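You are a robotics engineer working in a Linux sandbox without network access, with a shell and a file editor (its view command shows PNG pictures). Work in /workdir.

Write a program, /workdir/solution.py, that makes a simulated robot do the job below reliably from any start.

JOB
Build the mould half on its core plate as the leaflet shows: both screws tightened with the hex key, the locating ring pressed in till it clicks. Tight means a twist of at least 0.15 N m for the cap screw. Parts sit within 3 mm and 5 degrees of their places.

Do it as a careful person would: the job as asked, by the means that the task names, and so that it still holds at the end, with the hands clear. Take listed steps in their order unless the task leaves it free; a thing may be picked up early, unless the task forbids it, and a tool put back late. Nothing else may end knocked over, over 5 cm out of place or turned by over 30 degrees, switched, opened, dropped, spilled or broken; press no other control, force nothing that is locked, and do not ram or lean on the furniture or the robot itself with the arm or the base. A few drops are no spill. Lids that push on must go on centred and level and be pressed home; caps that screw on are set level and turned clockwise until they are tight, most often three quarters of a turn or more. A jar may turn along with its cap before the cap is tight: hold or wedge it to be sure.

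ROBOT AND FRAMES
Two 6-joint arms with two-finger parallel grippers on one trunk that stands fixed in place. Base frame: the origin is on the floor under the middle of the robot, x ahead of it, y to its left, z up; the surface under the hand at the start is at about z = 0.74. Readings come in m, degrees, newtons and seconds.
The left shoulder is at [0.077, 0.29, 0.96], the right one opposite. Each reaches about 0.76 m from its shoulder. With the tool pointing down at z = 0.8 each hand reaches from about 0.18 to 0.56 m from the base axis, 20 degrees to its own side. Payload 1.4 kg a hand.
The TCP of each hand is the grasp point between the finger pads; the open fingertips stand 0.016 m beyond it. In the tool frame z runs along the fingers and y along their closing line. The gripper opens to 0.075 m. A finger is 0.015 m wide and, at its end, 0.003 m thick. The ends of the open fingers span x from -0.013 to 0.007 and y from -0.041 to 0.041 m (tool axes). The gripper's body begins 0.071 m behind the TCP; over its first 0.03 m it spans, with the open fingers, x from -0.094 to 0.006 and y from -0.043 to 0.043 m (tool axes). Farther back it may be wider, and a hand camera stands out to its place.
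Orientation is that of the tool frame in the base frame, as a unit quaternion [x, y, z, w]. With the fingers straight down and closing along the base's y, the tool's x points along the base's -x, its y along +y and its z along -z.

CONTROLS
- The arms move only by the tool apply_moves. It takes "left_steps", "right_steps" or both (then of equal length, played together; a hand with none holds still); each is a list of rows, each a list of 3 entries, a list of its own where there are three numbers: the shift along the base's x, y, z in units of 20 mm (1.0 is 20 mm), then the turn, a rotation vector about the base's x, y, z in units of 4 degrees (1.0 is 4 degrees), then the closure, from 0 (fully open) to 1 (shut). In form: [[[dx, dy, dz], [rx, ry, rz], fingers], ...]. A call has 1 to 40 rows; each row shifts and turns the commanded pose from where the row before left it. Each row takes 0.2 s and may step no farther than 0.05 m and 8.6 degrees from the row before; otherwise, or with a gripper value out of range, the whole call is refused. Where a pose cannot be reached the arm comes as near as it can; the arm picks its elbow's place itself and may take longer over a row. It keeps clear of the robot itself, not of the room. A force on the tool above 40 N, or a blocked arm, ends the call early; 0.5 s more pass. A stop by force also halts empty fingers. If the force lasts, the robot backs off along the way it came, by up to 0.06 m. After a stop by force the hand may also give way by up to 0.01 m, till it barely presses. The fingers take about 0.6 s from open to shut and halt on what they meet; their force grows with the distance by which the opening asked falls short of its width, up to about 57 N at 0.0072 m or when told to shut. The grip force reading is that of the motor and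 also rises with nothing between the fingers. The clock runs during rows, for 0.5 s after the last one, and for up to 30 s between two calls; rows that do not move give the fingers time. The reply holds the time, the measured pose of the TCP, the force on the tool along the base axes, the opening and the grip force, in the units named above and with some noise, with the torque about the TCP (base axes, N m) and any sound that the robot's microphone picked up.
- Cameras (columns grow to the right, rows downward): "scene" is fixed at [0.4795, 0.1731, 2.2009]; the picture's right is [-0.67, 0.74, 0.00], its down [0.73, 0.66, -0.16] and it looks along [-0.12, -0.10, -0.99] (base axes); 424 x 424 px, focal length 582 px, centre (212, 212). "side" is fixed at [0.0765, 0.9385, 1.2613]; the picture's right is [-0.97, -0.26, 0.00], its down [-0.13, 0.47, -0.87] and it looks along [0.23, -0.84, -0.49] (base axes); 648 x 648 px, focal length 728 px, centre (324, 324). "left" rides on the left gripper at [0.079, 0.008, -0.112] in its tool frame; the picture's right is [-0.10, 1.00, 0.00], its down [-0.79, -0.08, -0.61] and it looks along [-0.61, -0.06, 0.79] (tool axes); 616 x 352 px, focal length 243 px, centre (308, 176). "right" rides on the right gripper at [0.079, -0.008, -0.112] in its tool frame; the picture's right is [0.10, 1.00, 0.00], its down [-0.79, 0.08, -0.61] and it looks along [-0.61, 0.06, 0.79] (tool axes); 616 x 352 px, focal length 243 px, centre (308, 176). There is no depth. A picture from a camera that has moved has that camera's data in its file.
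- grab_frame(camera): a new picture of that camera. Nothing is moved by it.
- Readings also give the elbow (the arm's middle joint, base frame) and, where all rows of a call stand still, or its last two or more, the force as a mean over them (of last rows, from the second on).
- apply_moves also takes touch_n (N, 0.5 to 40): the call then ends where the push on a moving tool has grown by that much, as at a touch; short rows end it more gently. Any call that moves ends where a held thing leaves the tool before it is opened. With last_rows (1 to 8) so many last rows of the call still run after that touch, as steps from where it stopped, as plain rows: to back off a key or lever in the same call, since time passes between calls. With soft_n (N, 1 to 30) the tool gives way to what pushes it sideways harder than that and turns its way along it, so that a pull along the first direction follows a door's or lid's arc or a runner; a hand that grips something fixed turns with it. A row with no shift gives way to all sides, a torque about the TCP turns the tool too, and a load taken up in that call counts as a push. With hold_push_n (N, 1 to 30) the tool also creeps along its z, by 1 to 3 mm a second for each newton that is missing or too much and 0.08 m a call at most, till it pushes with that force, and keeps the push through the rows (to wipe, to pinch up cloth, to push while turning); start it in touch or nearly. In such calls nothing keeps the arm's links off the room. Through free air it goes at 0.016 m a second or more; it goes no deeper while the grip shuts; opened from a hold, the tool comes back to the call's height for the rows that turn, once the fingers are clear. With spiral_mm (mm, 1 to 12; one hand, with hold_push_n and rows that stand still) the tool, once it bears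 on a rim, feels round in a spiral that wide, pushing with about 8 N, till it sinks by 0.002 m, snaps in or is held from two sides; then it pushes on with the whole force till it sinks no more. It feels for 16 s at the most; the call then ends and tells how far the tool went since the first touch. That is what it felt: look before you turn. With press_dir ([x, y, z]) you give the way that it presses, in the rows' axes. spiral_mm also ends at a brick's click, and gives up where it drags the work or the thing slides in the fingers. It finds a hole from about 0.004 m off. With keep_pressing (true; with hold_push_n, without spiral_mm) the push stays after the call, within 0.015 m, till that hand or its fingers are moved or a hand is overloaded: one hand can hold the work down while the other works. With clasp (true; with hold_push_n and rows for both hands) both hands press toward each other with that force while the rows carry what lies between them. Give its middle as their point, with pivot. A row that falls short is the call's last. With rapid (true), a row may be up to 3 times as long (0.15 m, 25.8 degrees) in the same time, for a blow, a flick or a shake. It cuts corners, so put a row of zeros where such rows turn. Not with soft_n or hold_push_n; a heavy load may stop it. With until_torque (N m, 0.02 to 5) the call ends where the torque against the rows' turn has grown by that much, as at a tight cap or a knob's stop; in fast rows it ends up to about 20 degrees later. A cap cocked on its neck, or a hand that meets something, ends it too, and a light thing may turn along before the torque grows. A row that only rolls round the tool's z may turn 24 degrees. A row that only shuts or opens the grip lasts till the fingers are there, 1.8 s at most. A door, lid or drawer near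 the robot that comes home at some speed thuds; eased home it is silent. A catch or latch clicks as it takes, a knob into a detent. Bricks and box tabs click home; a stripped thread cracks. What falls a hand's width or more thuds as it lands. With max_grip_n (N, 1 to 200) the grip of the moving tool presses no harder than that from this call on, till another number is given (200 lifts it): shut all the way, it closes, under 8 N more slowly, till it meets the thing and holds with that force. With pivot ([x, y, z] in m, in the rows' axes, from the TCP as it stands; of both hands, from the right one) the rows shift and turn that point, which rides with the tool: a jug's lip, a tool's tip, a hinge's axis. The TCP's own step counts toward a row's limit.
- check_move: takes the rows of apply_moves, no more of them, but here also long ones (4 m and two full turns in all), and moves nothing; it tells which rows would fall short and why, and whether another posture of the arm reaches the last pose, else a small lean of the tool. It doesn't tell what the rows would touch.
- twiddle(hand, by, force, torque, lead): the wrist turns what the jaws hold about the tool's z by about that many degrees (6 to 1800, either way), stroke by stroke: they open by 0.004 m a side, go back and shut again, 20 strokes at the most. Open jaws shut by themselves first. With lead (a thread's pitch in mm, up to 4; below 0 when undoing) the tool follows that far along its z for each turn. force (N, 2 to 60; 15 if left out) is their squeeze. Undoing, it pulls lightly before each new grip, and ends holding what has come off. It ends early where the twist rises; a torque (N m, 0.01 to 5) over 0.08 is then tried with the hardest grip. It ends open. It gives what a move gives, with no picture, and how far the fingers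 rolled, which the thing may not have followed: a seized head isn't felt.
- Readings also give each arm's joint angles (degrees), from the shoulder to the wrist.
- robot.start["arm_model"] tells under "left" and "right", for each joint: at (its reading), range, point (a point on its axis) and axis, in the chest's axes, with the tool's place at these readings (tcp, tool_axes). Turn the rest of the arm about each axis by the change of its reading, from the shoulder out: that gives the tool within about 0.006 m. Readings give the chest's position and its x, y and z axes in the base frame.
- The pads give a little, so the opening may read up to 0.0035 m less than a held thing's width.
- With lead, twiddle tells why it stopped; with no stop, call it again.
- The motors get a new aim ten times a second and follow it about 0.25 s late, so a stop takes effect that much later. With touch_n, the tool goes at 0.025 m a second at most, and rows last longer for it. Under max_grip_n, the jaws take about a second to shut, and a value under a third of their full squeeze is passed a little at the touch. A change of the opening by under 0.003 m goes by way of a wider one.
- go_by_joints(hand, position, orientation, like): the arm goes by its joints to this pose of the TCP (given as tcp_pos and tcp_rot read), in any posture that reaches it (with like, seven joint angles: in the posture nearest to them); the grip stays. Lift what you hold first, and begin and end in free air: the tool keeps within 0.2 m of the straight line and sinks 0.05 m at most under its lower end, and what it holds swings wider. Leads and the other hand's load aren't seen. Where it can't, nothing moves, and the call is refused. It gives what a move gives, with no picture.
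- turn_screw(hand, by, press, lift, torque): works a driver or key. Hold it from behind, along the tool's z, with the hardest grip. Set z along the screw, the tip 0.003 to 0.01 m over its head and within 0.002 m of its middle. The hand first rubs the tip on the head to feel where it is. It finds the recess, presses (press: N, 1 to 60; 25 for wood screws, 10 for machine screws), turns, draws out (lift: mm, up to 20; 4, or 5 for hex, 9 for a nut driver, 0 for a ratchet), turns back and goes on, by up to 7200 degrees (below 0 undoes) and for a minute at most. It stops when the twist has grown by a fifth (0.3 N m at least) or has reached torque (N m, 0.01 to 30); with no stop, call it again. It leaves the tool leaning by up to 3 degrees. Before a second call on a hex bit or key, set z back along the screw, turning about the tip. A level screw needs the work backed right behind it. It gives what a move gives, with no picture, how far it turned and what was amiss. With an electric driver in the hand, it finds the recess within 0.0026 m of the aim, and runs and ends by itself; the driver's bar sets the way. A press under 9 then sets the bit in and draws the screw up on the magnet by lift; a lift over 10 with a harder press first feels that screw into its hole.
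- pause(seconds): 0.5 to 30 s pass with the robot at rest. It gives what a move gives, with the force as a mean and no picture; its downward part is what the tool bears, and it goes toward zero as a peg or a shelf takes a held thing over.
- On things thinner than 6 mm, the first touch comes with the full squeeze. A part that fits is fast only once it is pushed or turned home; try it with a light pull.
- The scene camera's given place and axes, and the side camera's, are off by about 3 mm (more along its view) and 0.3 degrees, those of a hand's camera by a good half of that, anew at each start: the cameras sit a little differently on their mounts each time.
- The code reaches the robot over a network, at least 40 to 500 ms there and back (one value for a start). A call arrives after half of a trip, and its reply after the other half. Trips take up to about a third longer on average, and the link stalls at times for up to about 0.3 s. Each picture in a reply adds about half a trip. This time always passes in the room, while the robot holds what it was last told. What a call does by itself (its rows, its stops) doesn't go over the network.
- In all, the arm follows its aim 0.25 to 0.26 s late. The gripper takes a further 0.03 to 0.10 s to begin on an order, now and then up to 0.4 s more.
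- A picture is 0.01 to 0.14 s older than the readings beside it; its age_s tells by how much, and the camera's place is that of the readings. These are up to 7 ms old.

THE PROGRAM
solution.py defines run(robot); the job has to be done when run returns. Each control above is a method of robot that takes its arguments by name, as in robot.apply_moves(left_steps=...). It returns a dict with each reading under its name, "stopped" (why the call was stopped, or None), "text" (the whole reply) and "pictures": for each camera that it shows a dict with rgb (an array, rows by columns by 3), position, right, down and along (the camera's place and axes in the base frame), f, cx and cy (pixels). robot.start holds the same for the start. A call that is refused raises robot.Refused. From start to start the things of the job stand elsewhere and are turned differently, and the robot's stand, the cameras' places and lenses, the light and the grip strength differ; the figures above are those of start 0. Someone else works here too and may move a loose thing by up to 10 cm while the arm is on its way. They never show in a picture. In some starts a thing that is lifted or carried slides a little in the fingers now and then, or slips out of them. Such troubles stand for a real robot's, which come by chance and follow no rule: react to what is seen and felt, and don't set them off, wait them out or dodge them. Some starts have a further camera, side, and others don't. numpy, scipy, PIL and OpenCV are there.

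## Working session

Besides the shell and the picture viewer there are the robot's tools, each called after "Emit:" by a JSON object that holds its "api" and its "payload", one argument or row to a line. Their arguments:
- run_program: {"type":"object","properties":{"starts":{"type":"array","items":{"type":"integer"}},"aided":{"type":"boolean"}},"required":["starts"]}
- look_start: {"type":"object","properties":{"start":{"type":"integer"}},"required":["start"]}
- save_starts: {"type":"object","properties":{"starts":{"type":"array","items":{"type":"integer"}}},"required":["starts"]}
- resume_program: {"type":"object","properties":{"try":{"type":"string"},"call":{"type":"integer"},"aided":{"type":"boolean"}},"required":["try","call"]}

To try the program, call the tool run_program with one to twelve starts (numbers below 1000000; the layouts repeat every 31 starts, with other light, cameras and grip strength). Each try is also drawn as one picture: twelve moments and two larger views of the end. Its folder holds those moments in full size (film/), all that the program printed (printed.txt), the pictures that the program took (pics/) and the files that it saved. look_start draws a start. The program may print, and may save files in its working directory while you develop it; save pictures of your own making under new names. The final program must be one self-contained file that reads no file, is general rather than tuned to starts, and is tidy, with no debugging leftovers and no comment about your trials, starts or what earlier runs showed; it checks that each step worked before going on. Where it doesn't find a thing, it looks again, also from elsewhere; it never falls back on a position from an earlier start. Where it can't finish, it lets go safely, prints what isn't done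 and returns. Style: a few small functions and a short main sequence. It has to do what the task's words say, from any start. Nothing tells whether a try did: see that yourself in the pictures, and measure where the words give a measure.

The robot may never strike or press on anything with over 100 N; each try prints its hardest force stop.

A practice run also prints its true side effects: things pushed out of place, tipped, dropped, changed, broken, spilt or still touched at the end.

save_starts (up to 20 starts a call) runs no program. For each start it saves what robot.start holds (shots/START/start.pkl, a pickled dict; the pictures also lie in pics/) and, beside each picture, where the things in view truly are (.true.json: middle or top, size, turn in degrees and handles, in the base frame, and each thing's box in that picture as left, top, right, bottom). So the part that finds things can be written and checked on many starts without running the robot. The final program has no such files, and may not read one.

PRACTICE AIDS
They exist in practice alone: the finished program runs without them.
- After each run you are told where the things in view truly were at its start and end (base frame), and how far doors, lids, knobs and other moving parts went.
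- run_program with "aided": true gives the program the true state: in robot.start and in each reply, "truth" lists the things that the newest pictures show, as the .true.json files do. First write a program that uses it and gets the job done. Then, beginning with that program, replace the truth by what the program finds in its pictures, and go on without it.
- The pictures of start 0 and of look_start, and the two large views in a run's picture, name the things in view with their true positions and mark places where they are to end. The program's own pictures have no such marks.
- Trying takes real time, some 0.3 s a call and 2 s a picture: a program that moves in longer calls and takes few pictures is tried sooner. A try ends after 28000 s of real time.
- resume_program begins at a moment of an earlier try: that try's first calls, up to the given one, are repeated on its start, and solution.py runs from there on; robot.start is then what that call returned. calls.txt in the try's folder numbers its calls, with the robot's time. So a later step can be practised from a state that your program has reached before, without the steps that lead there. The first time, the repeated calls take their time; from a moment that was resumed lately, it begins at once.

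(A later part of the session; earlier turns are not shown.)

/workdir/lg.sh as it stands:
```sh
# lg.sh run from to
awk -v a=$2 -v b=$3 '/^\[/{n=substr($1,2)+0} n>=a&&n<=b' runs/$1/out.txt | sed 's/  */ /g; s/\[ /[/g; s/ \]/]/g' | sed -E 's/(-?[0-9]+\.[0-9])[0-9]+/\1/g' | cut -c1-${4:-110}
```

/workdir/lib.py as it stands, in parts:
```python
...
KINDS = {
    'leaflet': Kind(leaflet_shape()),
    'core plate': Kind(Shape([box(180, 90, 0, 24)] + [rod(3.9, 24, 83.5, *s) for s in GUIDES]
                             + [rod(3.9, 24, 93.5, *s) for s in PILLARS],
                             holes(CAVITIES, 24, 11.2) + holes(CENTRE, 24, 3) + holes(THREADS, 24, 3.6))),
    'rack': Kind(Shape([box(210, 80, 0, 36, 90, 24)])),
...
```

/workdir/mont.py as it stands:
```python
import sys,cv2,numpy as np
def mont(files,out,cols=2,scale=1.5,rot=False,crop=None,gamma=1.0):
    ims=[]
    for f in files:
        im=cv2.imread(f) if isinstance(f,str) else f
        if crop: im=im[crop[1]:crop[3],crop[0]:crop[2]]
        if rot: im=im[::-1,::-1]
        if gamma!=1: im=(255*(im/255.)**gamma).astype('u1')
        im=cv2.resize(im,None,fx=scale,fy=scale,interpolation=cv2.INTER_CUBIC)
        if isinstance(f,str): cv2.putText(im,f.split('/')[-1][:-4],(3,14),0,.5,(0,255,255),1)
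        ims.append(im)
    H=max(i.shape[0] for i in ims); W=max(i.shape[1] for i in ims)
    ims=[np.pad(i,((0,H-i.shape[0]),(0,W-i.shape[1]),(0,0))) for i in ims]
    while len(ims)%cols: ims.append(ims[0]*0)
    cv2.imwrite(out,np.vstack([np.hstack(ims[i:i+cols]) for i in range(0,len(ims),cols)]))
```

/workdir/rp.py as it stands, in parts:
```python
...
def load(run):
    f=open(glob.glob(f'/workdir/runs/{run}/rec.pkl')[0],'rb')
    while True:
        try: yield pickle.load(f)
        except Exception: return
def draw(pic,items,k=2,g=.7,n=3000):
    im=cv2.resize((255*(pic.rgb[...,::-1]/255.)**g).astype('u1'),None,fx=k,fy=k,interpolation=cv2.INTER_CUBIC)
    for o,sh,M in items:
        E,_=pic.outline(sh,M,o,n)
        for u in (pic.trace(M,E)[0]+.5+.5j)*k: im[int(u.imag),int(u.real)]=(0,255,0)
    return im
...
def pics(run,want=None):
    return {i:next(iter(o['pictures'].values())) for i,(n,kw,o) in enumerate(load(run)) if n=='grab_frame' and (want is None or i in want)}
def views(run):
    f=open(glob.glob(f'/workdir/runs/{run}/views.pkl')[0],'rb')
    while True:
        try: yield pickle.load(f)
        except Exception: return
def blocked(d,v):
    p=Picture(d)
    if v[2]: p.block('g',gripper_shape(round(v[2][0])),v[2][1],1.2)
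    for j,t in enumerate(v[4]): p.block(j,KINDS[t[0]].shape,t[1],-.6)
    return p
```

```bash
cd /workdir; for d in runs/014*; do echo "## $d $(tail -2 $d/out.txt | tr '\n' ' ' | cut -c1-150)"; grep "=== STEP 2[1-9]" $d/out.txt | awk '{printf "%s %s; ", $1, $5}'; echo; done; sh lg.sh 014_start4 400 900 150 | grep -v "in?" | awk 'NR<110'
```

```text
## runs/014_start10 The mould half is built. END calls 945 real 2922 cpu 44 
[533] tighten; [666] tighten; [901] free_hands; [916] press_ring; [944] free_hands; [944] park_arms; 
## runs/014_start12 KeyboardInterrupt END calls 1401 real 4493 cpu 72 
[521] tighten; [900] tighten; 
## runs/014_start16 KeyboardInterrupt END calls 1401 real 3189 cpu 117 
[883] tighten; [1025] tighten; 
## runs/014_start18 KeyboardInterrupt END calls 1401 real 4599 cpu 99 
[538] tighten; [837] tighten; 
## runs/014_start20 Not done: pressing the locating ring in END calls 1231 real 3574 cpu 46 
[550] tighten; [852] tighten; [1019] free_hands; [1033] press_ring; [1230] free_hands; [1230] park_arms; 
## runs/014_start23 The mould half is built. END calls 1160 real 3057 cpu 61 
[506] tighten; [787] tighten; [1112] free_hands; [1128] press_ring; [1159] free_hands; [1159] park_arms; 
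## runs/014_start25 Not done: pressing the locating ring in END calls 969 real 2790 cpu 43 
[535] tighten; [638] tighten; [738] free_hands; [756] press_ring; [968] free_hands; [968] park_arms; 
## runs/014_start26 KeyboardInterrupt END calls 1401 real 4284 cpu 69 
[715] tighten; [1091] tighten; [1349] free_hands; [1366] press_ring; 
## runs/014_start28 The mould half is built. END calls 1060 real 3346 cpu 78 
[551] tighten; [796] tighten; [1011] free_hands; [1026] press_ring; [1059] free_hands; [1059] park_arms; 
## runs/014_start29 The mould half is built. END calls 1310 real 4082 cpu 54 
[548] tighten; [1021] tighten; [1261] free_hands; [1280] press_ring; [1309] free_hands; [1309] park_arms; 
## runs/014_start4 The mould half is built. END calls 865 real 2783 cpu 41 
[456] tighten; [631] tighten; [822] free_hands; [834] press_ring; [864] free_hands; [864] park_arms; 
## runs/014_start6 Not done: tightening a cap screw, tightening a cap screw, putting the hex key back, pressing the locating ring in END calls 1009 real 2577 cpu 33 
[467] tighten; [995] free_hands; [1008] park_arms; 
[404] sink to 1 [1.3 -0.4 5.3 -0.1 -0.0 0.0]
[405] wiggled [0.6 0.2 1.1 0.0 -0.6 0.0]
[409] left True [0.8 0.9 5.4] [0.3 0.1 -0.4 0.2 -0.2 0.0]
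[409] === STEP 19 install cap screw t=826
[409] plan cap screw right tilt 30 x 0 w 12 price 2.4 take 0.8 use 0.4 
[416] width 11.3 [-0.9 0.0 -0.4 0.1 0.1 -0.0]
[423] sink to 68 [-0.7 1.1 66.2 -0.0 -0.1 0.2]
[424] sink to 56 [-0.4 1.0 55.0 -0.0 -0.2 0.1]
[425] sink to 30 [-0.9 1.2 29.7 -0.0 -0.0 0.0]
[426] sink to 5 [-0.3 0.6 5.0 -0.0 -0.1 0.1]
[427] sink to -1 [-0.7 0.3 -0.1 -0.1 -0.1 0.0]
[431] left True [0.6 0.3 1.0] [-0.0 0. -0.0 -0.0 -0.5 -0.]
[431] === STEP 20 install cap screw t=872
[431] plan cap screw right tilt 20 x 0 w 12 price 1.0 take 0.6 use 0.4 
[437] width 12.0 [-1.3 0.6 0.2 0.1 0.1 -0.]
[439] hold True [0.8 0.8 1.2] [-0.5 -1.1 -0.0 -0.7 0.2 0.0]
[447] line 3 [-0.5 0.6 -0.6 0.2 0.0 0.0]
[448] sink to 68 [-0.6 -0.1 67.8 -0.1 -0.0 -0.2]
[449] sink to 56 [-0.2 0.4 55.4 -0.1 -0.0 -0.2]
[450] sink to 30 [-0.4 -0.3 30.4 -0.0 -0.0 -0.3]
[451] sink to 5 [-0.4 0.0 5.7 -0.0 -0.0 -0.3]
[452] sink to -1 [-0.4 -0.2 0.2 0.0 0.0 -0.3]
[456] left True [0.7 0.3 0.3] [-0.0 -0.0 0.0 0.0 -0.3 -0.]
[456] === STEP 21 tighten t=917
[456] plan hex key right tilt 10 x 0 w 16 price 21.8 take 1.2 use 6.9 RELAY [532.2 -299.1 745.9]
[462] width 15.0 [-0.0 -0.8 -0.5 -0.1 -0.0 0.2]
[464] hold True [0.9 0.5 1.7] [0.7 0.8 0.4 0.6 -0.3 -0.1]
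[469] sink to 23 [-0.9 0.8 28.9 -0.1 -0.0 -0.1]
[470] wiggled [0. 0.8 22.2 0.1 0.1 0.1]
[471] sink to -1 [-0.6 0.2 -0.5 -0.0 0.1 -0.1]
[475] left True [1. 1. 8.3] [0.2 0.0 -0.0 -0.1 1.4 -0.0]
[475] plan hex key right tilt 58 x 0 w 16 price 12.6 take 2.7 use 6.9 
[481] width 15.0 [-0.2 0.7 0.1 -0.1 -0.0 -0.1]
[483] hold True [0.8 0.9 2.3] [-1.7 -0.2 0.1 -0.0 1.0 -0.0]
[483] stroke 9.9 108 126
[491] STROKE 0 0 direct aim [-0. 0.] key [0.3 0.1 -0.4 -0.4] screw [73.9 0. 22.6] end [1.7 1.5 -0.5] False
[497] STROKE 1 0 direct aim [-0.1 0.1] key [0.1 0.2 -0.7 -0.3] screw [73.9 0. 22.2] end [1.3 0.7 -0.6] False
[504] STROKE 2 0 direct aim [-0.4 0.1] key [-0.0 0.3 -0.9 -0.2] screw [73.9 0. 21.8] end [1.0 0.2 -0.7] False
[510] jolt hex key [-0.1 -0.0 0.0 0.0 -0.0 -0.0] [0.8 0.7]
[514] STROKE 3 0 direct aim [-1.1 0.1] key [-0.8 0.3 -1.1 -0.1] screw [73.9 -0.1 21.5] end [1.9 0.9 -0.6] False
[519] STROKE 4 0 direct aim [-1.5 0.1] key [-1.1 0.3 -1.3 -0.0] screw [73.9 -0.1 21.1] end [2.5 0.7 -0.2] False
[526] jolt hex key [0.0 0.0 -0.0 -0.0 -0.1 0.0] [0.7 0.8]
[529] STROKE 5 1 search aim [-2.0 0.1] key [-1.6 0.3 -1.5 0.0] screw [73.9 -0.2 21.2] end [0.7 -3.3 4.0] False
[538] STROKE 6 0 direct aim [0. -0.] key [-1.7 0.3 -1.6 0.0] screw [73.9 -0.2 21.2] end [1.5 0.9 -0.7] False
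[543] STROKE 7 0 direct aim [-0.3 -0.] key [-2.0 0.3 -1.8 0.1] screw [73.9 -0.2 20.7] end [2.1 0.9 -0.8] False
[551] STROKE 8 0 search aim [-0.7 -0.0] key [-2.5 0.3 -2.0 0.2] screw [73.9 -0.2 20.3] end [1.9 0.8 -0.5] False
[555] jolt hex key [-0.5 0.0 -0.1 0.0 0.0 -0.0] [0.8 0.8]
[561] line 3 [-0.0 -1.1 0.0 -0.2 -0.1 0.0]
[564] STROKE 9 0 search aim [-0.8 0.2] key [-3.1 0.3 -2.1 0.3] screw [73.9 -0.3 19.8] end [3. 1.1 -0.8] False
[571] STROKE 10 0 search aim [-1.4 -0.1] key [-3.6 0.3 -2.3 0.6] screw [73.9 -0.4 19.4] end [2.3 0.9 -0.5] False
[580] STROKE 11 0 search aim [-1.3 -0.2] key [-4.1 0.3 -2.5 0.9] screw [73.9 -0.4 19.] end [1.6 0.7 -0.6] False
[587] STROKE 12 0 direct aim [-0.6 -0.0] key [-4.8 0.3 -2.7 1.1] screw [73.9 -0.4 18.5] end [1.6 0.3 -0.7] False
[592] STROKE 13 0 direct aim [-0.9 -0.0] key [-5.1 0.3 -2.9 1.2] screw [73.9 -0.4 18.1] end [1.4 0.1 -0.5] False
[596] hold True [0.8 0.7 1.6] [-1.2 -0.0 -0.0 -0.0 1.0 0.0]
[601] STROKE 14 0 search aim [-2.1 -0.1] key [-6.3 0.2 -2.9 2.4] screw [73.9 -0.4 17.7] end [3.4 1.6 -0.3] False
[606] STROKE 15 0 direct aim [-2.0 -0.4] key [-6.9 0.2 -3.1 2.8] screw [73.9 -0.4 17.3] end [3.7 1.5 -0.6] False
[617] STROKE 16 1 search aim [-2.9 -0.4] key [-7.8 0.2 -3.4 3.3] screw [73.9 -0.4 17.3] end [-1.8 -3.5 3.4] False
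[628] twist 126 [0.2, 0.1, 0.8]
[628] STROKE 17 0 direct aim [-0. 0.] key [-8.0 0.2 -3.5 3.3] screw [73.9 -0.4 16.9] end [-2.2 0.0 -0.3] True
[631] screw ends None [73.9 -0.4 16.8] None
[631] === STEP 22 tighten t=1422
[631] stroke 12.0 114 126
[639] STROKE 0 0 direct aim [0. 0.] key [0.4 -0.1 -0.0 -0.4] screw [-74.1 0.1 25.5] end [0.9 7.6 -10.6] False
[646] STROKE 1 0 direct aim [-0.2 -0.2] key [0.2 -0.3 -0.2 -0.4] screw [-74.1 0.1 24.8] end [-0.3 6.8 -10.3] False
[656] STROKE 2 1 search aim [-0.6 -0.2] key [-0.1 -0.4 -0.3 -0.6] screw [-74.1 0.0 24.7] end [-0.1 0.2 3.2] False
[665] STROKE 3 2 search aim [0. -0.] key [-0.5 -0.3 -0.4 -0.6] screw [-74.1 0.0 24.7] end [1.4 -1.1 3.5] False
[675] STROKE 4 0 search aim [0. 0.] key [-0.7 -0.3 -0.6 -0.6] screw [-74.1 0.0 24.2] end [3.9 0.7 -0.6] False
[684] line 3 [0.6 -0.1 2.5 -0.2 -0.0 0.3]
[687] STROKE 5 0 search aim [-0.0 -0.9] key [-1.1 -0.2 -0.8 -0.5] screw [-74.1 0.0 23.7] end [3.9 0.6 -0.5] False
[693] STROKE 6 0 search aim [-1.3 -1.3] key [-1.5 -0.2 -1.0 -0.4] screw [-74.1 0.0 23.3] end [2.8 0.3 -0.5] False
[704] line 4 [0.5 0.5 -1.6 0.4 -0.1 -0.1]
[707] STROKE 7 0 search aim [-1.3 -1.8] key [-1.7 -0.2 -1.1 -0.7] screw [-74.1 0.0 22.8] end [4.4 0.6 -0.6] False
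[710] hold True [0.7 0.7 1.2] [0.8 -0.0 0.2 0. -0.8 0.0]
[717] STROKE 8 0 search aim [0.1 -1.6] key [-0.5 -0.2 -0.6 -1.9] screw [-74.1 0.0 22.4] end [1.8 -0.4 0.3] False
[723] STROKE 9 0 search aim [0.5 -1.8] key [-0.4 -0.2 -0.7 -1.9] screw [-74.0 0.0 22.0] end [1.1 -0.7 0.3] False
[726] hold True [0.7 0.8 11.0] [-2.7 -0.1 -1.0 -0.0 1.7 0.0]
[731] STROKE 10 0 search aim [-1.4 -1.9] key [-3.1 -0.4 -1.8 -0.2] screw [-74.0 0.0 21.6] end [3.4 0.3 -0.6] False
[739] STROKE 11 1 search aim [-0.9 -1.6] key [-2.8 -0.3 -1.7 -0.6] screw [-74.0 0.0 21.6] end [0.9 -2.3 4.4] False
[743] hold True [0.7 0.8 1.3] [1.3 0.0 0.4 0.0 -1.0 -0.0]
[750] STROKE 12 0 search aim [-0. 0.] key [-1.5 -0.2 -1.2 -1.8] screw [-74.0 0.0 21.2] end [1.2 -1.4 0.6] False
[756] STROKE 13 0 search aim [0.6 -1.5] key [-1.6 -0.3 -1.4 -1.7] screw [-74.0 0.0 20.8] end [0.8 -1.8 0.4] False
[766] STROKE 14 0 search aim [0.8 -1.3] key [-1.9 -0.3 -1.6 -1.6] screw [-74.0 0.0 20.4] end [0.9 -1.3 0.5] False
[774] STROKE 15 0 search aim [1.0 -1.6] key [-2.2 -0.3 -1.9 -1.5] screw [-74.0 0.0 19.9] end [0.3 -1.1 0.5] False
[785] STROKE 16 0 search aim [1.4 -1.9] key [-2.5 -0.3 -2.0 -1.5] screw [-74.0 0.0 19.5] end [0.4 -1.9 0.5] False
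[793] STROKE 17 0 search aim [1.6 -1.7] key [-2.8 -0.3 -2.3 -1.4] screw [-74.0 0.0 19.1] end [0.3 -1.5 0.4] False
[801] STROKE 18 0 search aim [1.8 -2.0] key [-3.1 -0.3 -2.4 -1.3] screw [-74.0 0.0 18.7] end [-1.1 -2.2 0.5] False
[810] STROKE 19 0 search aim [2.2 -1.7] key [-3.3 -0.3 -2.6 -1.3] screw [-74.0 0.0 18.3] end [-0.4 -2.1 0.7] False
[819] twist 125 [0.0, -0.0, 0.3]
[819] STROKE 20 0 search aim [2.5 -1.6] key [-3.6 -0.3 -2.9 -1.2] screw [-74.0 0.0 17.9] end [7.2 3.3 1.2] True
[822] screw ends None [-74.0 0.0 16.8] None
[822] === STEP 23 free_hands t=2000
[829] sink to 23 [0.6 -0.8 23. -0.1 0.1 0.1]
[830] sink to -1 [-0.0 -1.0 1.1 -0.4 0.1 0.2]
[834] left True [0.8 0.6 2.4] [0.0 -0.2 -0.0 0.5 -0.1 0.5]
[834] === STEP 24 press_ring t=2021
[834] plan locating ring left tilt 10 x 0 w 36 price 1.1 take 0.2 use 0.9 
[843] width 34.9 [0.9 -0.4 -0.3 0.0 -0.0 -0.1]
[850] sink to 1 [-0. 0.5 2.4 0.1 0.1 0.1]
[854] left True [0.6 0.7 15.8] [0.8 -0. 0.9 -0.1 0.3 0.]
[860] HEARD snap
[860] touch [-0.7 0.1 1.0]
[861] press 10 [-1.3 0.3 -0.3] [-1.0, 1.5, 10.7]
[864] pressed True [0.0 -0.8 93.3]
[864] === STEP 25 free_hands t=2081
[864] === STEP 26 park_arms t=2081
The mould half is built.
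END calls 865 real 2783 cpu 41
```

```bash
cd /workdir; cat > cs.py <<'EOF'
"""cs.py: caches the calls of runs without pictures -> calls(run)"""
from rp import *
def calls(run):
    f=f'/workdir/runs/{run}/lite.pkl'
    if not os.path.exists(f):
        pickle.dump([(n,kw,{k:v for k,v in o.items() if k!='pictures'}) for n,kw,o in load(run)],open(f,'wb'))
    return pickle.load(open(f,'rb'))
def core(o):
    return next(([round(t['centre'][0]*1e3),round(t['centre'][1]*1e3),round(t['yaw'])] for t in o.get('truth') or [] if t['name']=='core plate'),None)
if __name__=='__main__':
    C=calls(sys.argv[1])
    for i in range(int(sys.argv[2]),int(sys.argv[3])+1):
        n,kw,o=C[i]; a='left' if 'left_steps' in kw or kw.get('camera')=='left' else 'right'
        print(i,n[:4],len(kw.get(a+'_steps',[])),{k:v for k,v in kw.items() if 'steps' not in k and k!='camera'} or '',o.get('time'),o.get('stopped') or '',o.get(a+'_ft_force',''),o.get(a+'_moment',''),o.get('heard',''),core(o) or '')
EOF
df -h . | tail -1; python cs.py 014_start4 622 632; python - <<'EOF'
from cs import *
C=calls('014_start4'); print(C[627][2]['text'][:900])
for d in sorted(glob.glob('runs/014*')):
    C=calls(d[5:]); U=[(i,o) for i,(n,kw,o) in enumerate(C) if 'until_torque' in kw]
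    print(d,len(U),[(i,o['stopped'][:30]) for i,o in U if o['stopped']],[(i,max(abs(o['left_moment'][2]),abs(o['right_moment'][2]))) for i,o in U if max(abs(o['left_moment'][2]),abs(o['right_moment'][2]))>.15])
EOF
```

```text
/dev/vda        252G   13G   69G  16% /
622 appl 11  1399.9  [-0.3, 0.0, -1.3] [-0.01, -0.03, 0.03]  [414, 10, -110]
623 grab 0  None     [414, 10, -110]
624 appl 10  1403.1  [-2.5, -1.1, -2.0] [0.0, -0.01, 0.01]  [414, 10, -110]
625 grab 0  None     [414, 10, -110]
626 appl 9  1406.1  [-3.8, -1.0, 0.3] [0.08, 0.03, -0.02]  [414, 10, -110]
627 appl 27 {'until_torque': 0.22399999999999998} 1412.4  [2.5, -9.2, -0.1] [0.35, 0.3, 0.96]  [403, 16, -126]
628 appl 3  1413.8  [2.0, -1.8, 5.0] [0.28, 0.12, 0.86]  [403, 16, -126]
629 appl 6  1415.8  [1.9, 5.0, -1.9] [-0.02, -0.06, -0.05]  [403, 16, -126]
630 appl 26  1421.7  [0.2, -0.3, -0.9] [-0.01, -0.01, -0.06]  [403, 16, -126]
631 grab 0  None     [403, 16, -126]
632 appl 15  1426.0  [1.4, -0.8, -1.1] [0.03, 0.02, 0.03]  [403, 16, -126]
time: 1412.4
left_tcp_pos: [0.135, 0.555, 1.0241]
left_tcp_rot: [-0.601, 0.796, 0.031, 0.067]
left_ft_force: [0.1, 0.6, -0.1]
left_moment: [0.02, 0.01, 0.02]
left_gripper_width: 0.0748
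left_finger_force: 0.0
left_joint angles: [-74.7, 1.4, 0.0, 92.3, 78.1, 88.1, -0.4]
left_elbow: [0.0693, 0.3263, 1.225]
right_tcp_pos: [0.4337, 0.0839, 0.9304]
right_tcp_rot: [0.08, 0.851, -0.107, 0.509]
right_ft_force: [2.5, -9.2, -0.1]
right_moment: [0.35, 0.3, 0.96]
right_gripper_width: 0.0158
right_finger_force: 60.0
right_joint angles: [59.3, 47.6, 0.0, 61.7, 46.6, 149.8, 56.1]
right_elbow: [0.1692, -0.1124, 1.1389]
right joints allow a turn about the tool's z of: [60.0, -180.0]
chest position: [-0.0001, -0.0002, 0.9601]
chest axes: [[1.0, 0.0, -0.0001], [0.0, 1.0, 0.0001], [0.0001, -0.0001, 1.0]]
runs/014_start10 52 [] [(662, 0.43), (890, 0.22)]
runs/014_start12 75 [(984, 'stopped in row 16 (right hand)'), (1008, 'stopped in row 14 (right hand)'), (1044, 'stopped in row 13 (right hand)'), (1118, 'stopped in row 14 (right hand)')] [(895, 0.79)]
runs/014_start16 66 [] [(1021, 1.13)]
runs/014_start18 81 [(877, 'stopped in row 10 (right hand)'), (1049, 'stopped in row 10 (right hand)'), (1088, 'stopped in row 10 (right hand)'), (1121, 'stopped in row 10 (right hand)'), (1139, 'stopped in row 10 (right hand)'), (1205, 'stopped in row 9 (right hand):'), (1238, 'stopped in row 9 (right hand):'), (1275, 'stopped in row 9 (right hand):'), (1297, 'stopped in row 10 (right hand)'), (1344, 'stopped in row 9 (right hand):'), (1362, 'stopped in row 8 (right hand):')] [(826, 0.26)]
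runs/014_start20 56 [(991, 'stopped in row 14 (right hand)')] [(847, 0.83), (1014, 1.11)]
runs/014_start23 67 [] [(782, 0.96), (1088, 0.17), (1107, 1.1)]
runs/014_start25 25 [] [(627, 0.19), (734, 1.26)]
runs/014_start26 63 [(1173, 'stopped in row 12 (right hand)')] [(1087, 1.05), (1345, 1.25)]
runs/014_start28 50 [(617, 'stopped in row 18 (left hand):')] [(790, 1.49), (1007, 1.2)]
runs/014_start29 69 [(984, 'stopped in row 9 (right hand):'), (1124, 'stopped in row 13 (right hand)')] [(1016, 0.75), (1257, 0.98)]
runs/014_start4 39 [] [(627, 0.96), (818, 0.79)]
runs/014_start6 41 [(517, 'stopped in row 14 (left hand):'), (546, 'stopped in row 15 (left hand):'), (575, 'stopped in row 15 (left hand):'), (624, 'stopped in row 15 (left hand):')] []
```

```bash
cd /workdir; python - <<'EOF'
from cs import *
import re
S={}
for d in sorted(glob.glob('runs/014*')+glob.glob('runs/01[01]*')+glob.glob('runs/009*')):
    try: C=calls(d[5:])
    except Exception as e: print(d,e); continue
    for i,(n,kw,o) in enumerate(C):
        if o.get('stopped'): S.setdefault(re.sub(r'[-\d.]+','#',o['stopped']).replace('left','right'),[]).append((d[5:],i,kw.get('until_torque'),o['stopped']))
for k,v in S.items(): print(len(v),v[0],sorted({x[0] for x in v}))
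EOF
```

```text
11 ('009_start4', 93, None, 'stopped in row 9 (right hand): the held thing left the tool; the commanded pose is now the measured one') ['009_start4', '010_start1', '010_start17', '010_start7', '010_start9', '011_start12', '011_start23', '011_start5', '014_start12', '014_start26']
3 ('010_start13', 490, None, 'stopped in row 28 (right hand): the force on the tool passed its limit at 46 N (the readings are from after the stop); the commanded pose is now the measured one') ['010_start13', '011_start18', '014_start18']
5 ('010_start13', 504, None, 'stopped in row 3 (right hand): the arm was blocked (forearm on something outside); the commanded pose is now the measured one') ['010_start13', '010_start22', '010_start4']
32 ('011_start10', 1862, 0.3, 'stopped in row 12 (right hand): the torque grew by the amount asked; the commanded pose is now the measured one') ['011_start10', '011_start12', '011_start13', '011_start16', '011_start23', '011_start4', '014_start12', '014_start18', '014_start20', '014_start26', '014_start28', '014_start29', '014_start6']
1 ('014_start12', 24, None, 'stopped in row 12 (right hand): the arm was blocked; the commanded pose is now the measured one') ['014_start12']
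```

```bash
cd /workdir; python - <<'EOF'
from cs import *
for d in sorted(glob.glob('runs/011*')+glob.glob('runs/014*')):
    C=calls(d[5:]); k=0
    for i,(n,kw,o) in enumerate(C):
        if 'until_torque' in kw:
            a='left' if 'left_steps' in kw else 'right'; R=np.array([r[1] for r in kw[a+'_steps']])*4
            if abs(o[a+'_moment'][2])>.4 or (o['stopped'] and k<2):
                k+=bool(o['stopped'])
                print(d[5:],i,'STOP'+o['stopped'][14:17] if o['stopped'] else 'no',len(R),R[0].round(1),R[-1].round(1),C[i-1][2].get(a+'_moment'),o[a+'_moment'])
EOF
```

```text
011_start10 1862 STOP 12 13 [-1.7  2.6 -0.8] [-0.3  0.  -5. ] [-0.06, 0.09, -0.02] [-0.03, 0.07, 0.01]
011_start12 1615 STOP 12 13 [-2.3  2.5 -0.9] [-0.5 -0.4 -4.9] [-0.01, 0.05, 0.0] [-0.08, 0.1, -0.03]
011_start13 697 STOP 11 15 [ 0.1 -0.3 -4.9] [-0.2 -0.  -5.1] [-0.02, 0.07, 0.03] [-0.04, 0.04, -0.04]
011_start13 1500 STOP 17 27 [-0.  -0.2 -4.9] [-0.2 -0.1 -4.8] [0.02, 0.06, 0.05] [0.03, 0.0, -0.01]
011_start16 643 STOP 8  27 [-0.3 -0.1 -5. ] [ 0.   0.1 -4.9] [0.04, 0.01, 0.07] [0.01, -0.03, 0.02]
011_start23 1482 STOP 13 13 [-2.   2.9 -0.7] [-0.4 -0.1 -4.9] [-0.11, 0.06, -0.03] [-0.04, 0.09, -0.02]
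011_start4 552 STOP 13 13 [-2.5  1.5 -0.8] [-0.  -0.2 -4.9] [-0.09, 0.05, 0.0] [0.02, 0.03, 0.05]
011_start5 815 no 13 [-2.9  1.  -0.4] [-0.5 -0.1 -4.9] [-0.13, -0.04, 0.0] [0.29, 0.03, 0.66]
014_start10 662 no 27 [ 0.8 -1.4  0.1] [-0.1  0.2 -5.1] [-0.01, 0.02, -0.07] [-0.05, -0.26, 0.43]
014_start12 895 no 15 [ 1.  -1.3 -0.1] [-0.4 -0.2 -4.6] [0.01, -0.01, 0.01] [0.48, -0.27, 0.79]
014_start12 984 STOP 16 27 [ 1.1 -0.8 -0.1] [-0.3 -0.  -5.1] [-0.06, -0.04, 0.02] [-0.06, 0.06, -0.09]
014_start12 1008 STOP 14 27 [ 1.1 -0.9  0.1] [-0.3 -0.1 -5.1] [0.01, -0.03, 0.0] [0.02, -0.04, -0.01]
014_start16 1021 no 27 [ 0.3 -0.8  0.2] [-0.2  0.1 -4.9] [0.04, 0.01, -0.02] [0.04, -0.78, 1.13]
014_start18 877 STOP 10 15 [ 1.1 -0.9  0.1] [ 0.1  0.4 -4.7] [-0.16, 0.12, -0.03] [0.04, -0.02, -0.1]
014_start18 1049 STOP 10 15 [ 0.9 -1.1  0.1] [ 0.1  0.4 -4.7] [0.0, 0.04, 0.02] [-0.04, 0.01, -0.04]
014_start20 847 no 15 [ 1.1 -1.1  0.3] [ 0.1  0.2 -4.7] [-0.02, 0.01, -0.01] [0.32, -0.16, 0.83]
014_start20 991 STOP 14 27 [ 0.9 -1.  -0.3] [ 0.1  0.2 -4.9] [-0.03, -0.03, -0.02] [0.0, -0.01, -0.02]
014_start20 1014 no 27 [ 0.7 -0.9  0.5] [ 0.1  0.2 -4.9] [0.0, 0.06, 0.06] [0.15, -0.63, 1.11]
014_start23 782 no 15 [ 0.9 -1.5  1.1] [-0.3 -0.  -4.7] [0.06, -0.07, 0.03] [0.38, -0.39, 0.96]
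014_start23 1107 no 15 [ 1.  -1.3  0. ] [-0.3 -0.1 -4.7] [0.03, -0.04, 0.03] [0.21, -0.26, 1.1]
014_start25 734 no 39 [ 0.6 -0.1  0.5] [ 0.1  0.2 -5.2] [0.08, -0.02, -0.01] [-0.02, -0.52, 1.26]
014_start26 1087 no 15 [ 0.7 -0.8  0.5] [-0.4 -0.2 -4.7] [-0.03, 0.07, -0.01] [0.31, 0.11, 1.05]
014_start26 1173 STOP 12 27 [ 1.1 -0.9 -0.2] [-0.3 -0.1 -4.9] [-0.06, -0.06, 0.02] [0.01, -0.07, -0.07]
014_start26 1345 no 27 [ 1.3 -0.3  0.6] [-0.3 -0.1 -5. ] [0.12, -0.01, 0.01] [-0.5, 0.56, 1.25]
014_start28 617 STOP 18 27 [-0.1 -1.3 -0.4] [ 0.2  0.  -4.9] [-0.05, 0.01, 0.01] [0.05, 0.09, -0.03]
014_start28 790 no 27 [ 0.4 -0.7  0. ] [ 0.2  0.  -4.9] [0.01, 0.01, 0.01] [0.13, 0.02, 1.49]
014_start28 1007 no 27 [-0.  -1.4  0.6] [ 0.2 -0.1 -4.9] [0.05, -0.1, 0.02] [-0.48, -0.45, 1.2]
014_start29 984 STOP 9  15 [ 1.  -1.   0.4] [ 0.   0.2 -4.7] [0.08, -0.04, 0.0] [-0.02, 0.02, -0.04]
014_start29 1016 no 15 [ 0.6 -0.8  0.4] [ 0.   0.2 -4.7] [0.04, 0.05, -0.02] [0.14, -0.38, 0.75]
014_start29 1124 STOP 13 27 [ 0.6 -1.1  0.5] [ 0.1  0.3 -5.2] [-0.01, -0.02, -0.02] [0.0, -0.04, -0.06]
014_start29 1257 no 27 [ 1.1 -0.8  0.5] [ 0.1  0.3 -5.2] [0.07, 0.01, -0.02] [0.16, -0.72, 0.98]
014_start4 627 no 27 [ 1.  -0.4  0.4] [ 0.  -0.1 -4.7] [0.08, 0.03, -0.02] [0.35, 0.3, 0.96]
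014_start4 818 no 27 [1.2 0.4 0.7] [ 0.  -0.1 -4.7] [0.12, 0.04, -0.02] [0.15, -0.28, 0.79]
014_start6 517 STOP 14 27 [-0.2 -1.6  0.2] [ 0.2 -0.1 -4.7] [-0.01, 0.0, -0.04] [0.01, -0.02, -0.05]
014_start6 546 STOP 15 27 [-0.2 -1.6  0.1] [ 0.2 -0.1 -4.7] [0.0, -0.07, 0.03] [0.07, 0.12, -0.03]
```

```bash
cd /workdir; cat > st.sh <<'EOF'
# strokes of a run
for d in runs/$1*; do printf "%s " ${d#runs/}; awk '/=== STEP/ && /tighten/{printf "\n  "} /plan hex key/{printf " <%s t%s x%s w%s%s>", substr($5,1,1), $7, $9, $11, ($18=="RELAY"?" R":"")} / stroke /{printf "(%s)", $5} /STROKE/{printf "%s", ($4>0?"x":$5=="direct"?"D":"s"); if($NF=="True") printf "T"} /TROUBLE/{printf "!"}' $d/out.txt; echo; done
EOF
sh st.sh 014; grep -h HEARD runs/014*/out.txt | awk '{print $3,$4}' | sort | uniq -c
```

```text
014_start10 
   <r t58 x0 w16>(126)sDDDssDsssssDsDDT
  (66)xxxsDDssDDDDsDDDDDDDsDDDDDDDDDDDDDT
014_start12 !!
   <r t38 x0 w70 R> <r t58 x0 w16>(66)DDDsDDDDDssDDDDsDDsDDDDDDsxDDDDsDsDDDT
  (126)xxxxssDsDsDDDDDDssxxsxsx! <r t58 x0 w16>(126)xxxxx! <r t58 x-10 w16>(126)xxxxx! <r t52 x0 w16>(126)xs
014_start16 !!!!
   <r t30 x0 w16>(126)xDDDDDDxxxsDDDDDDDDT
  (186)DDDDDDxDDDDDDxDxDDxDDDD! <r t30 x0 w16>(186)xxDxxxxDDxxDxDDDDDxDDxD! <r t30 x0 w16>
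014_start18 !
   <r t30 x0 w70 R> <r t45 x0 w16>(66)DDDDDDDDDDDDDDDDDDDDDDDDDsDDDDDT
   <r t58 x0 w16>(66)DsDssDxxxxx! <r t58 x0 w16>(66)sDDDsDsDDDxxDDsDsxDDDDDsDDDDDDsDDsD! <r t58 x0 w16>(66)
014_start20 
   <r t45 x0 w16>(66)sDDxDDDDDDDDDDDDDDDDDsDDDsDDDsDDDDT
  (126)ssDDsssDDsDssDxDDDT!!!!!!
014_start23 
   <r t52 x0 w16>(66)sDDDDsDsDDDDDDDsDssDDDDDDDDDDDDsT
   <r t58 x0 w16>(66)sDDDDDDDDDsDDDDDDsDDDxDDsDDDDDDDDT
014_start25 
   <r t30 x0 w16>(186)sxDDsssDsDDT
  (186)sDsssssDxDDDT!!!!!!
014_start26 !!!
   <r t58 x0 w16>(66)xxxxx! <r t58 x0 w16>(66)sDDDDDDDDDDsDDDDsDDDDDDDsDDDxxDDDDT
  (126)xsssxDDDssxDsxssxss! <r t52 x0 w16>(126)DssT
014_start28 !!
   <r t20 x0 w16 R> <l t58 x0 w16>(126)ssDssDxssssDsssxxxxssDT
  (126)sxxxsssxsssDsssxsssxsDsT
014_start29 
   <r t30 x0 w70 R> <r t52 x0 w16>(66)xxxxx! <r t52 x0 w16>(66)xxxxx! <r t58 x0 w16>(66)DDxxxsDDDDDDDDDDDDDDssDsDDDDDDsxsDT
  (126)xxxxx! <r t58 x0 w16>(126)xsDDDDsDDsDDssDsT
014_start4 
   <r t10 x0 w16 R> <r t58 x0 w16>(126)DDDDDxDDssssDDsDxDT
  (126)DDxxsssssssxsssssssssT
014_start6 
   <r t10 x0 w16 R> <l t64 x0 w16>(126)xsDDDsDDDDDxxxxx! <l t64 x0 w16>(126)xxxxx! <l t64 x0 w16>(126)xxxxx! <l t64 x0 w16>(126)xxxxx! <l t64 x0 w16>(126)xxxxx! <l t64 x0 w16>(126)xxxxx!
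      5 snap 
```

```bash
cd /workdir; sh lg.sh 014_start6 495 640 150 | grep -v "twist" | head -60
```

```text
[496] width 15.3 [0.4 1.1 0.9 0.1 -0.3 0.2]
[498] hold True [0.9 0.6 3.3] [-0.9 -1.1 -0.3 -0.9 0.5 -0.0]
[498] stroke 19.9 48 126
[505] in? [0.4 -0.6 3.8]
[505] in? [0.4 -0.6 3.8]
[506] in? [3.0 0.1 5.3]
[506] STROKE 0 1 search aim [0. 0.] key [-0.5 0.3 -0.1 0.0] screw [74.1 -0.0 23.] end [2.1 -2.2 5.3] False
[510] in? [-0.4 0.1 3.7]
[511] in? [-1.9 -2.3 -0.6]
[511] in? [-1.9 -2.3 -0.6]
[512] STROKE 1 0 search aim [0. 0.] key [-1.1 0.6 -0.3 0.3] screw [74.1 -0.0 22.5] end [2.7 2.1 -0.1] False
[515] hold True [0.8 0.6 2.5] [-1.1 0.3 -0.3 0.3 0.5 0.0]
[516] in? [-3.0 -2.9 -1.3]
[516] in? [-3.0 -2.9 -1.3]
[528] STROKE 2 0 direct aim [-3.2 0.3] key [-2.2 1.0 -0.7 0.8] screw [74.1 -0.0 22.1] end [2.5 1.7 -1.4] False
[529] sticks [-0.2 3.4 8.3 0.7 0.7 -66.0]
[533] hold True [0.8 0.7 1.9] [-1.3 0.2 -0.1 0.2 0.8 0.0]
[534] in? [-2.9 -2.6 0.6]
[534] in? [-2.9 -2.6 0.6]
[535] STROKE 3 0 direct aim [-3.5 0.6] key [-3.5 1.3 -0.8 1.7] screw [74.1 -0.0 21.7] end [4.2 1.8 -0.6] False
[544] line 3 [-0.2 1.2 -1.7 0.3 0.0 0.]
[545] in? [-3.1 -3.7 -0.7]
[545] in? [-3.1 -3.7 -0.7]
[557] STROKE 4 0 direct aim [-3.5 0.6] key [-4.1 1.3 -1.1 2.0] screw [74.0 -0.0 21.5] end [2.6 2.2 -1.4] False
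[558] sticks [-0.1 3.0 8.4 0.8 0.6 -69.3]
[567] in? [-2.2 -2.6 2.7]
[568] in? [-2.0 -2.2 0.0]
[568] in? [-2.0 -2.2 0.0]
[569] STROKE 5 0 search aim [-3.2 0.6] key [-3.9 1.3 -0.9 1.8] screw [74.0 -0.0 21.2] end [4.5 1.8 -0.2] False
[574] in? [-2.6 -3.3 -0.3]
[574] in? [-2.6 -3.3 -0.3]
[586] STROKE 6 0 direct aim [-3.5 0.2] key [-4.4 1.3 -1.2 2.0] screw [74.0 -0.0 20.8] end [2.6 2.1 -0.8] False
[587] sticks [-0.4 3.1 7.7 0.5 0.7 -67.8]
[591] hold True [0.8 0.7 0.6] [-0.8 -0.0 -0.1 -0.0 0.5 0.0]
[599] line 4 [0.7 -0.8 3.5 -0.3 -0.1 0.0]
[600] in? [-2.7 -3.1 1.4]
[600] in? [-2.7 -3.1 1.4]
[601] STROKE 7 0 direct aim [-3.5 0.2] key [-5.7 1.3 -1.4 2.8] screw [74.0 -0.0 20.4] end [3.5 2.1 -0.3] False
[608] in? [-3.3 -3.7 -0.3]
[608] in? [-3.3 -3.7 -0.3]
[609] STROKE 8 0 direct aim [-3.5 0.2] key [-5.9 1.3 -1.6 2.9] screw [74.0 -0.0 20.0] end [3.3 1.8 0.4] False
[614] in? [-2.3 -1.4 -0.4]
[614] in? [-2.3 -1.4 -0.4]
[615] STROKE 9 0 direct aim [-3.3 0.2] key [-5.8 1.3 -1.7 2.6] screw [74.0 -0.0 19.6] end [3.8 1.6 -0.3] False
[623] in? [-2.3 -3.3 -0.4]
[623] in? [-2.3 -3.3 -0.4]
[635] STROKE 10 0 direct aim [-3.5 0.2] key [-5.9 1.3 -1.9 2.5] screw [74.0 -0.0 19.1] end [2.5 0.9 -0.3] False
[636] sticks [0.0 3.4 8.3 0.6 0.7 -67.8]
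[640] hold True [0.8 0.7 0.9] [-0.9 -0.0 -0.1 -0. 0.6 0.0]
```

```bash
cd /workdir; cat sh.py; python - <<'EOF'
from rp import *
print([v[0] for v in views('014_start6') if 495<v[0]<700])
EOF
python sh.py 014_start6 504 599 && echo ok
```

```text
"""sh.py run n... [-z zoom] [-raw]: pictures with the beliefs drawn in"""
from rp import *
a=sys.argv[2:]; zoom='-z' in a; raw='-raw' in a; N=[int(x) for x in a if x.isdigit()]
P=pics(sys.argv[1],N)
try: V={v[0]:v for v in views(sys.argv[1])}
except Exception: V={}
ims=[]
for n in N:
    if n not in P: continue
    k=3 if zoom else 2
    if n in V and not raw: p=blocked(P[n],V[n]); im=draw(p,[(j,KINDS[t[0]].shape,t[1]) for j,t in enumerate(V[n][4])],k)
    else: im=draw(Picture(P[n]),[],k)
    if zoom: im=im[int(30*k):int(300*k),int(173*k):int(443*k)].copy()
    cv2.putText(im,str(n),(5,25),0,.9,(0,255,255),2); ims.append(im)
mont(ims,'v/a.png',min(len(ims),3 if zoom else 2),.65 if len(ims)>2 or (len(ims)>1 and not zoom) else 1)
[498, 500, 502, 504, 509, 515, 533, 538, 540, 542, 544, 562, 564, 566, 573, 591, 593, 595, 597, 599, 605, 607, 613, 618, 620, 622, 640, 642, 648, 654, 656, 663, 665, 667, 674, 676, 685, 687, 693, 695, 697]
ok
```

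```bash
cd /workdir; python sh.py 014_start6 504 599 -z && echo ok
```

```text
ok
```

View /workdir/v/a.png

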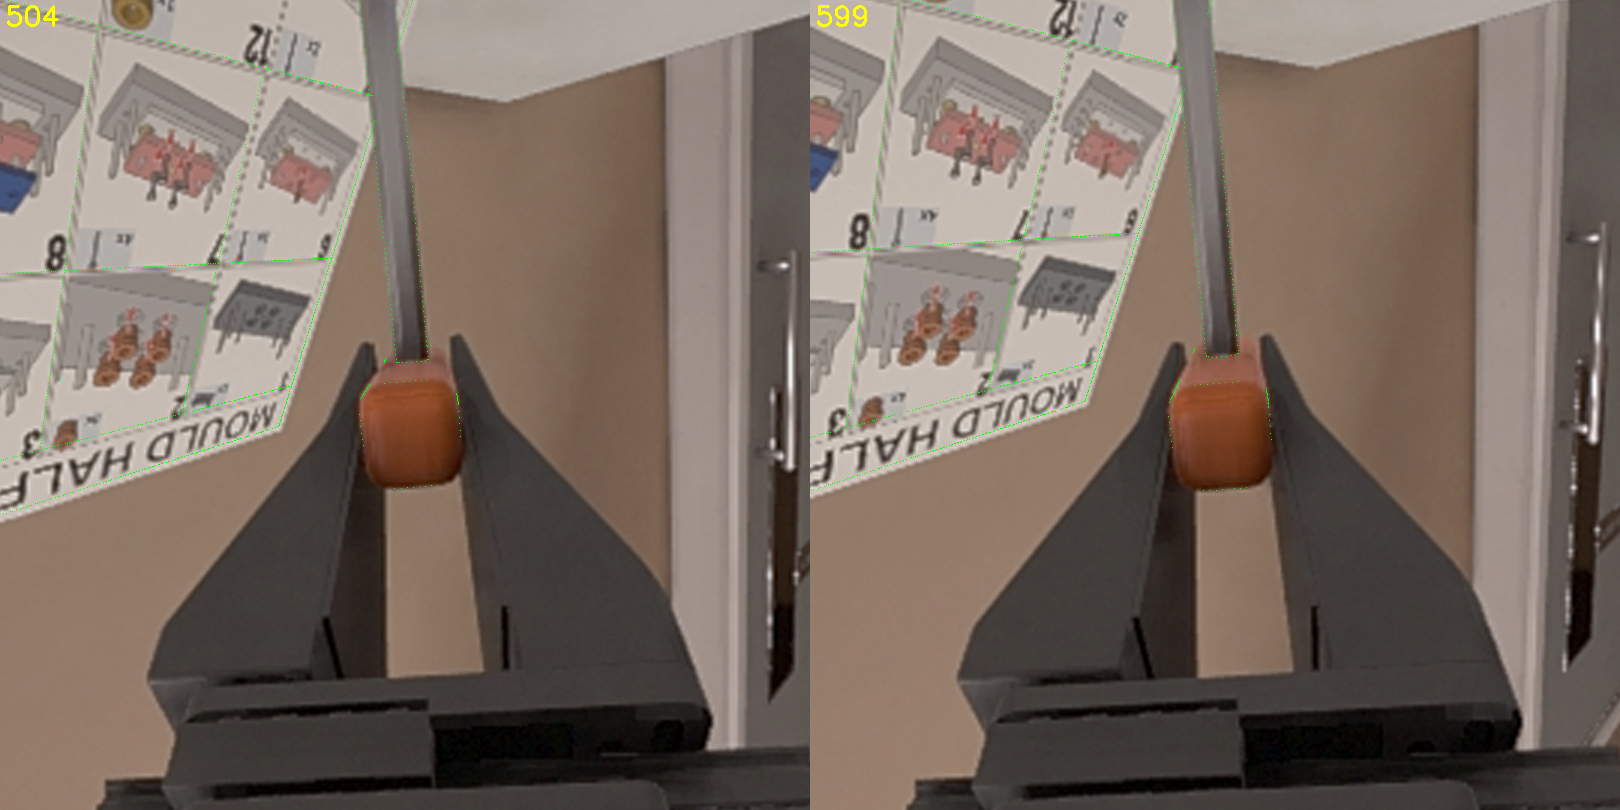

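```bash
cd /workdir; cat > sv.py <<'EOF'
"""sv.py run:n ... : the nearest earlier view of each, whole, with beliefs"""
from rp import *
ims=[]; raw='-raw' in sys.argv; top='-top' in sys.argv
for a in sys.argv[1:]:
    if ':' not in a: continue
    run,n=a.split(':'); v=[v for v in views(run) if v[0]<=int(n)][-1]; p=blocked(pics(run,[v[0]])[v[0]],v); k=4 if top else 2
    im=draw(p,[] if raw else [(j,KINDS[t[0]].shape,t[1]) for j,t in enumerate(v[4])],k)
    if top: im=im[:200*k,208*k:408*k].copy()
    cv2.putText(im,f'{run[9:]}:{v[0]}',(5,35),0,1.2,(0,255,255),2); ims.append(im)
mont(ims,'v/a.png',min(len(ims),3 if top else 2),.65 if len(ims)>1 else 1)
EOF
python sv.py 014_start6:504 014_start29:600 014_start12:1300 014_start16:1300 014_start18:600 014_start28:900 && echo ok
```

```text
ok
```

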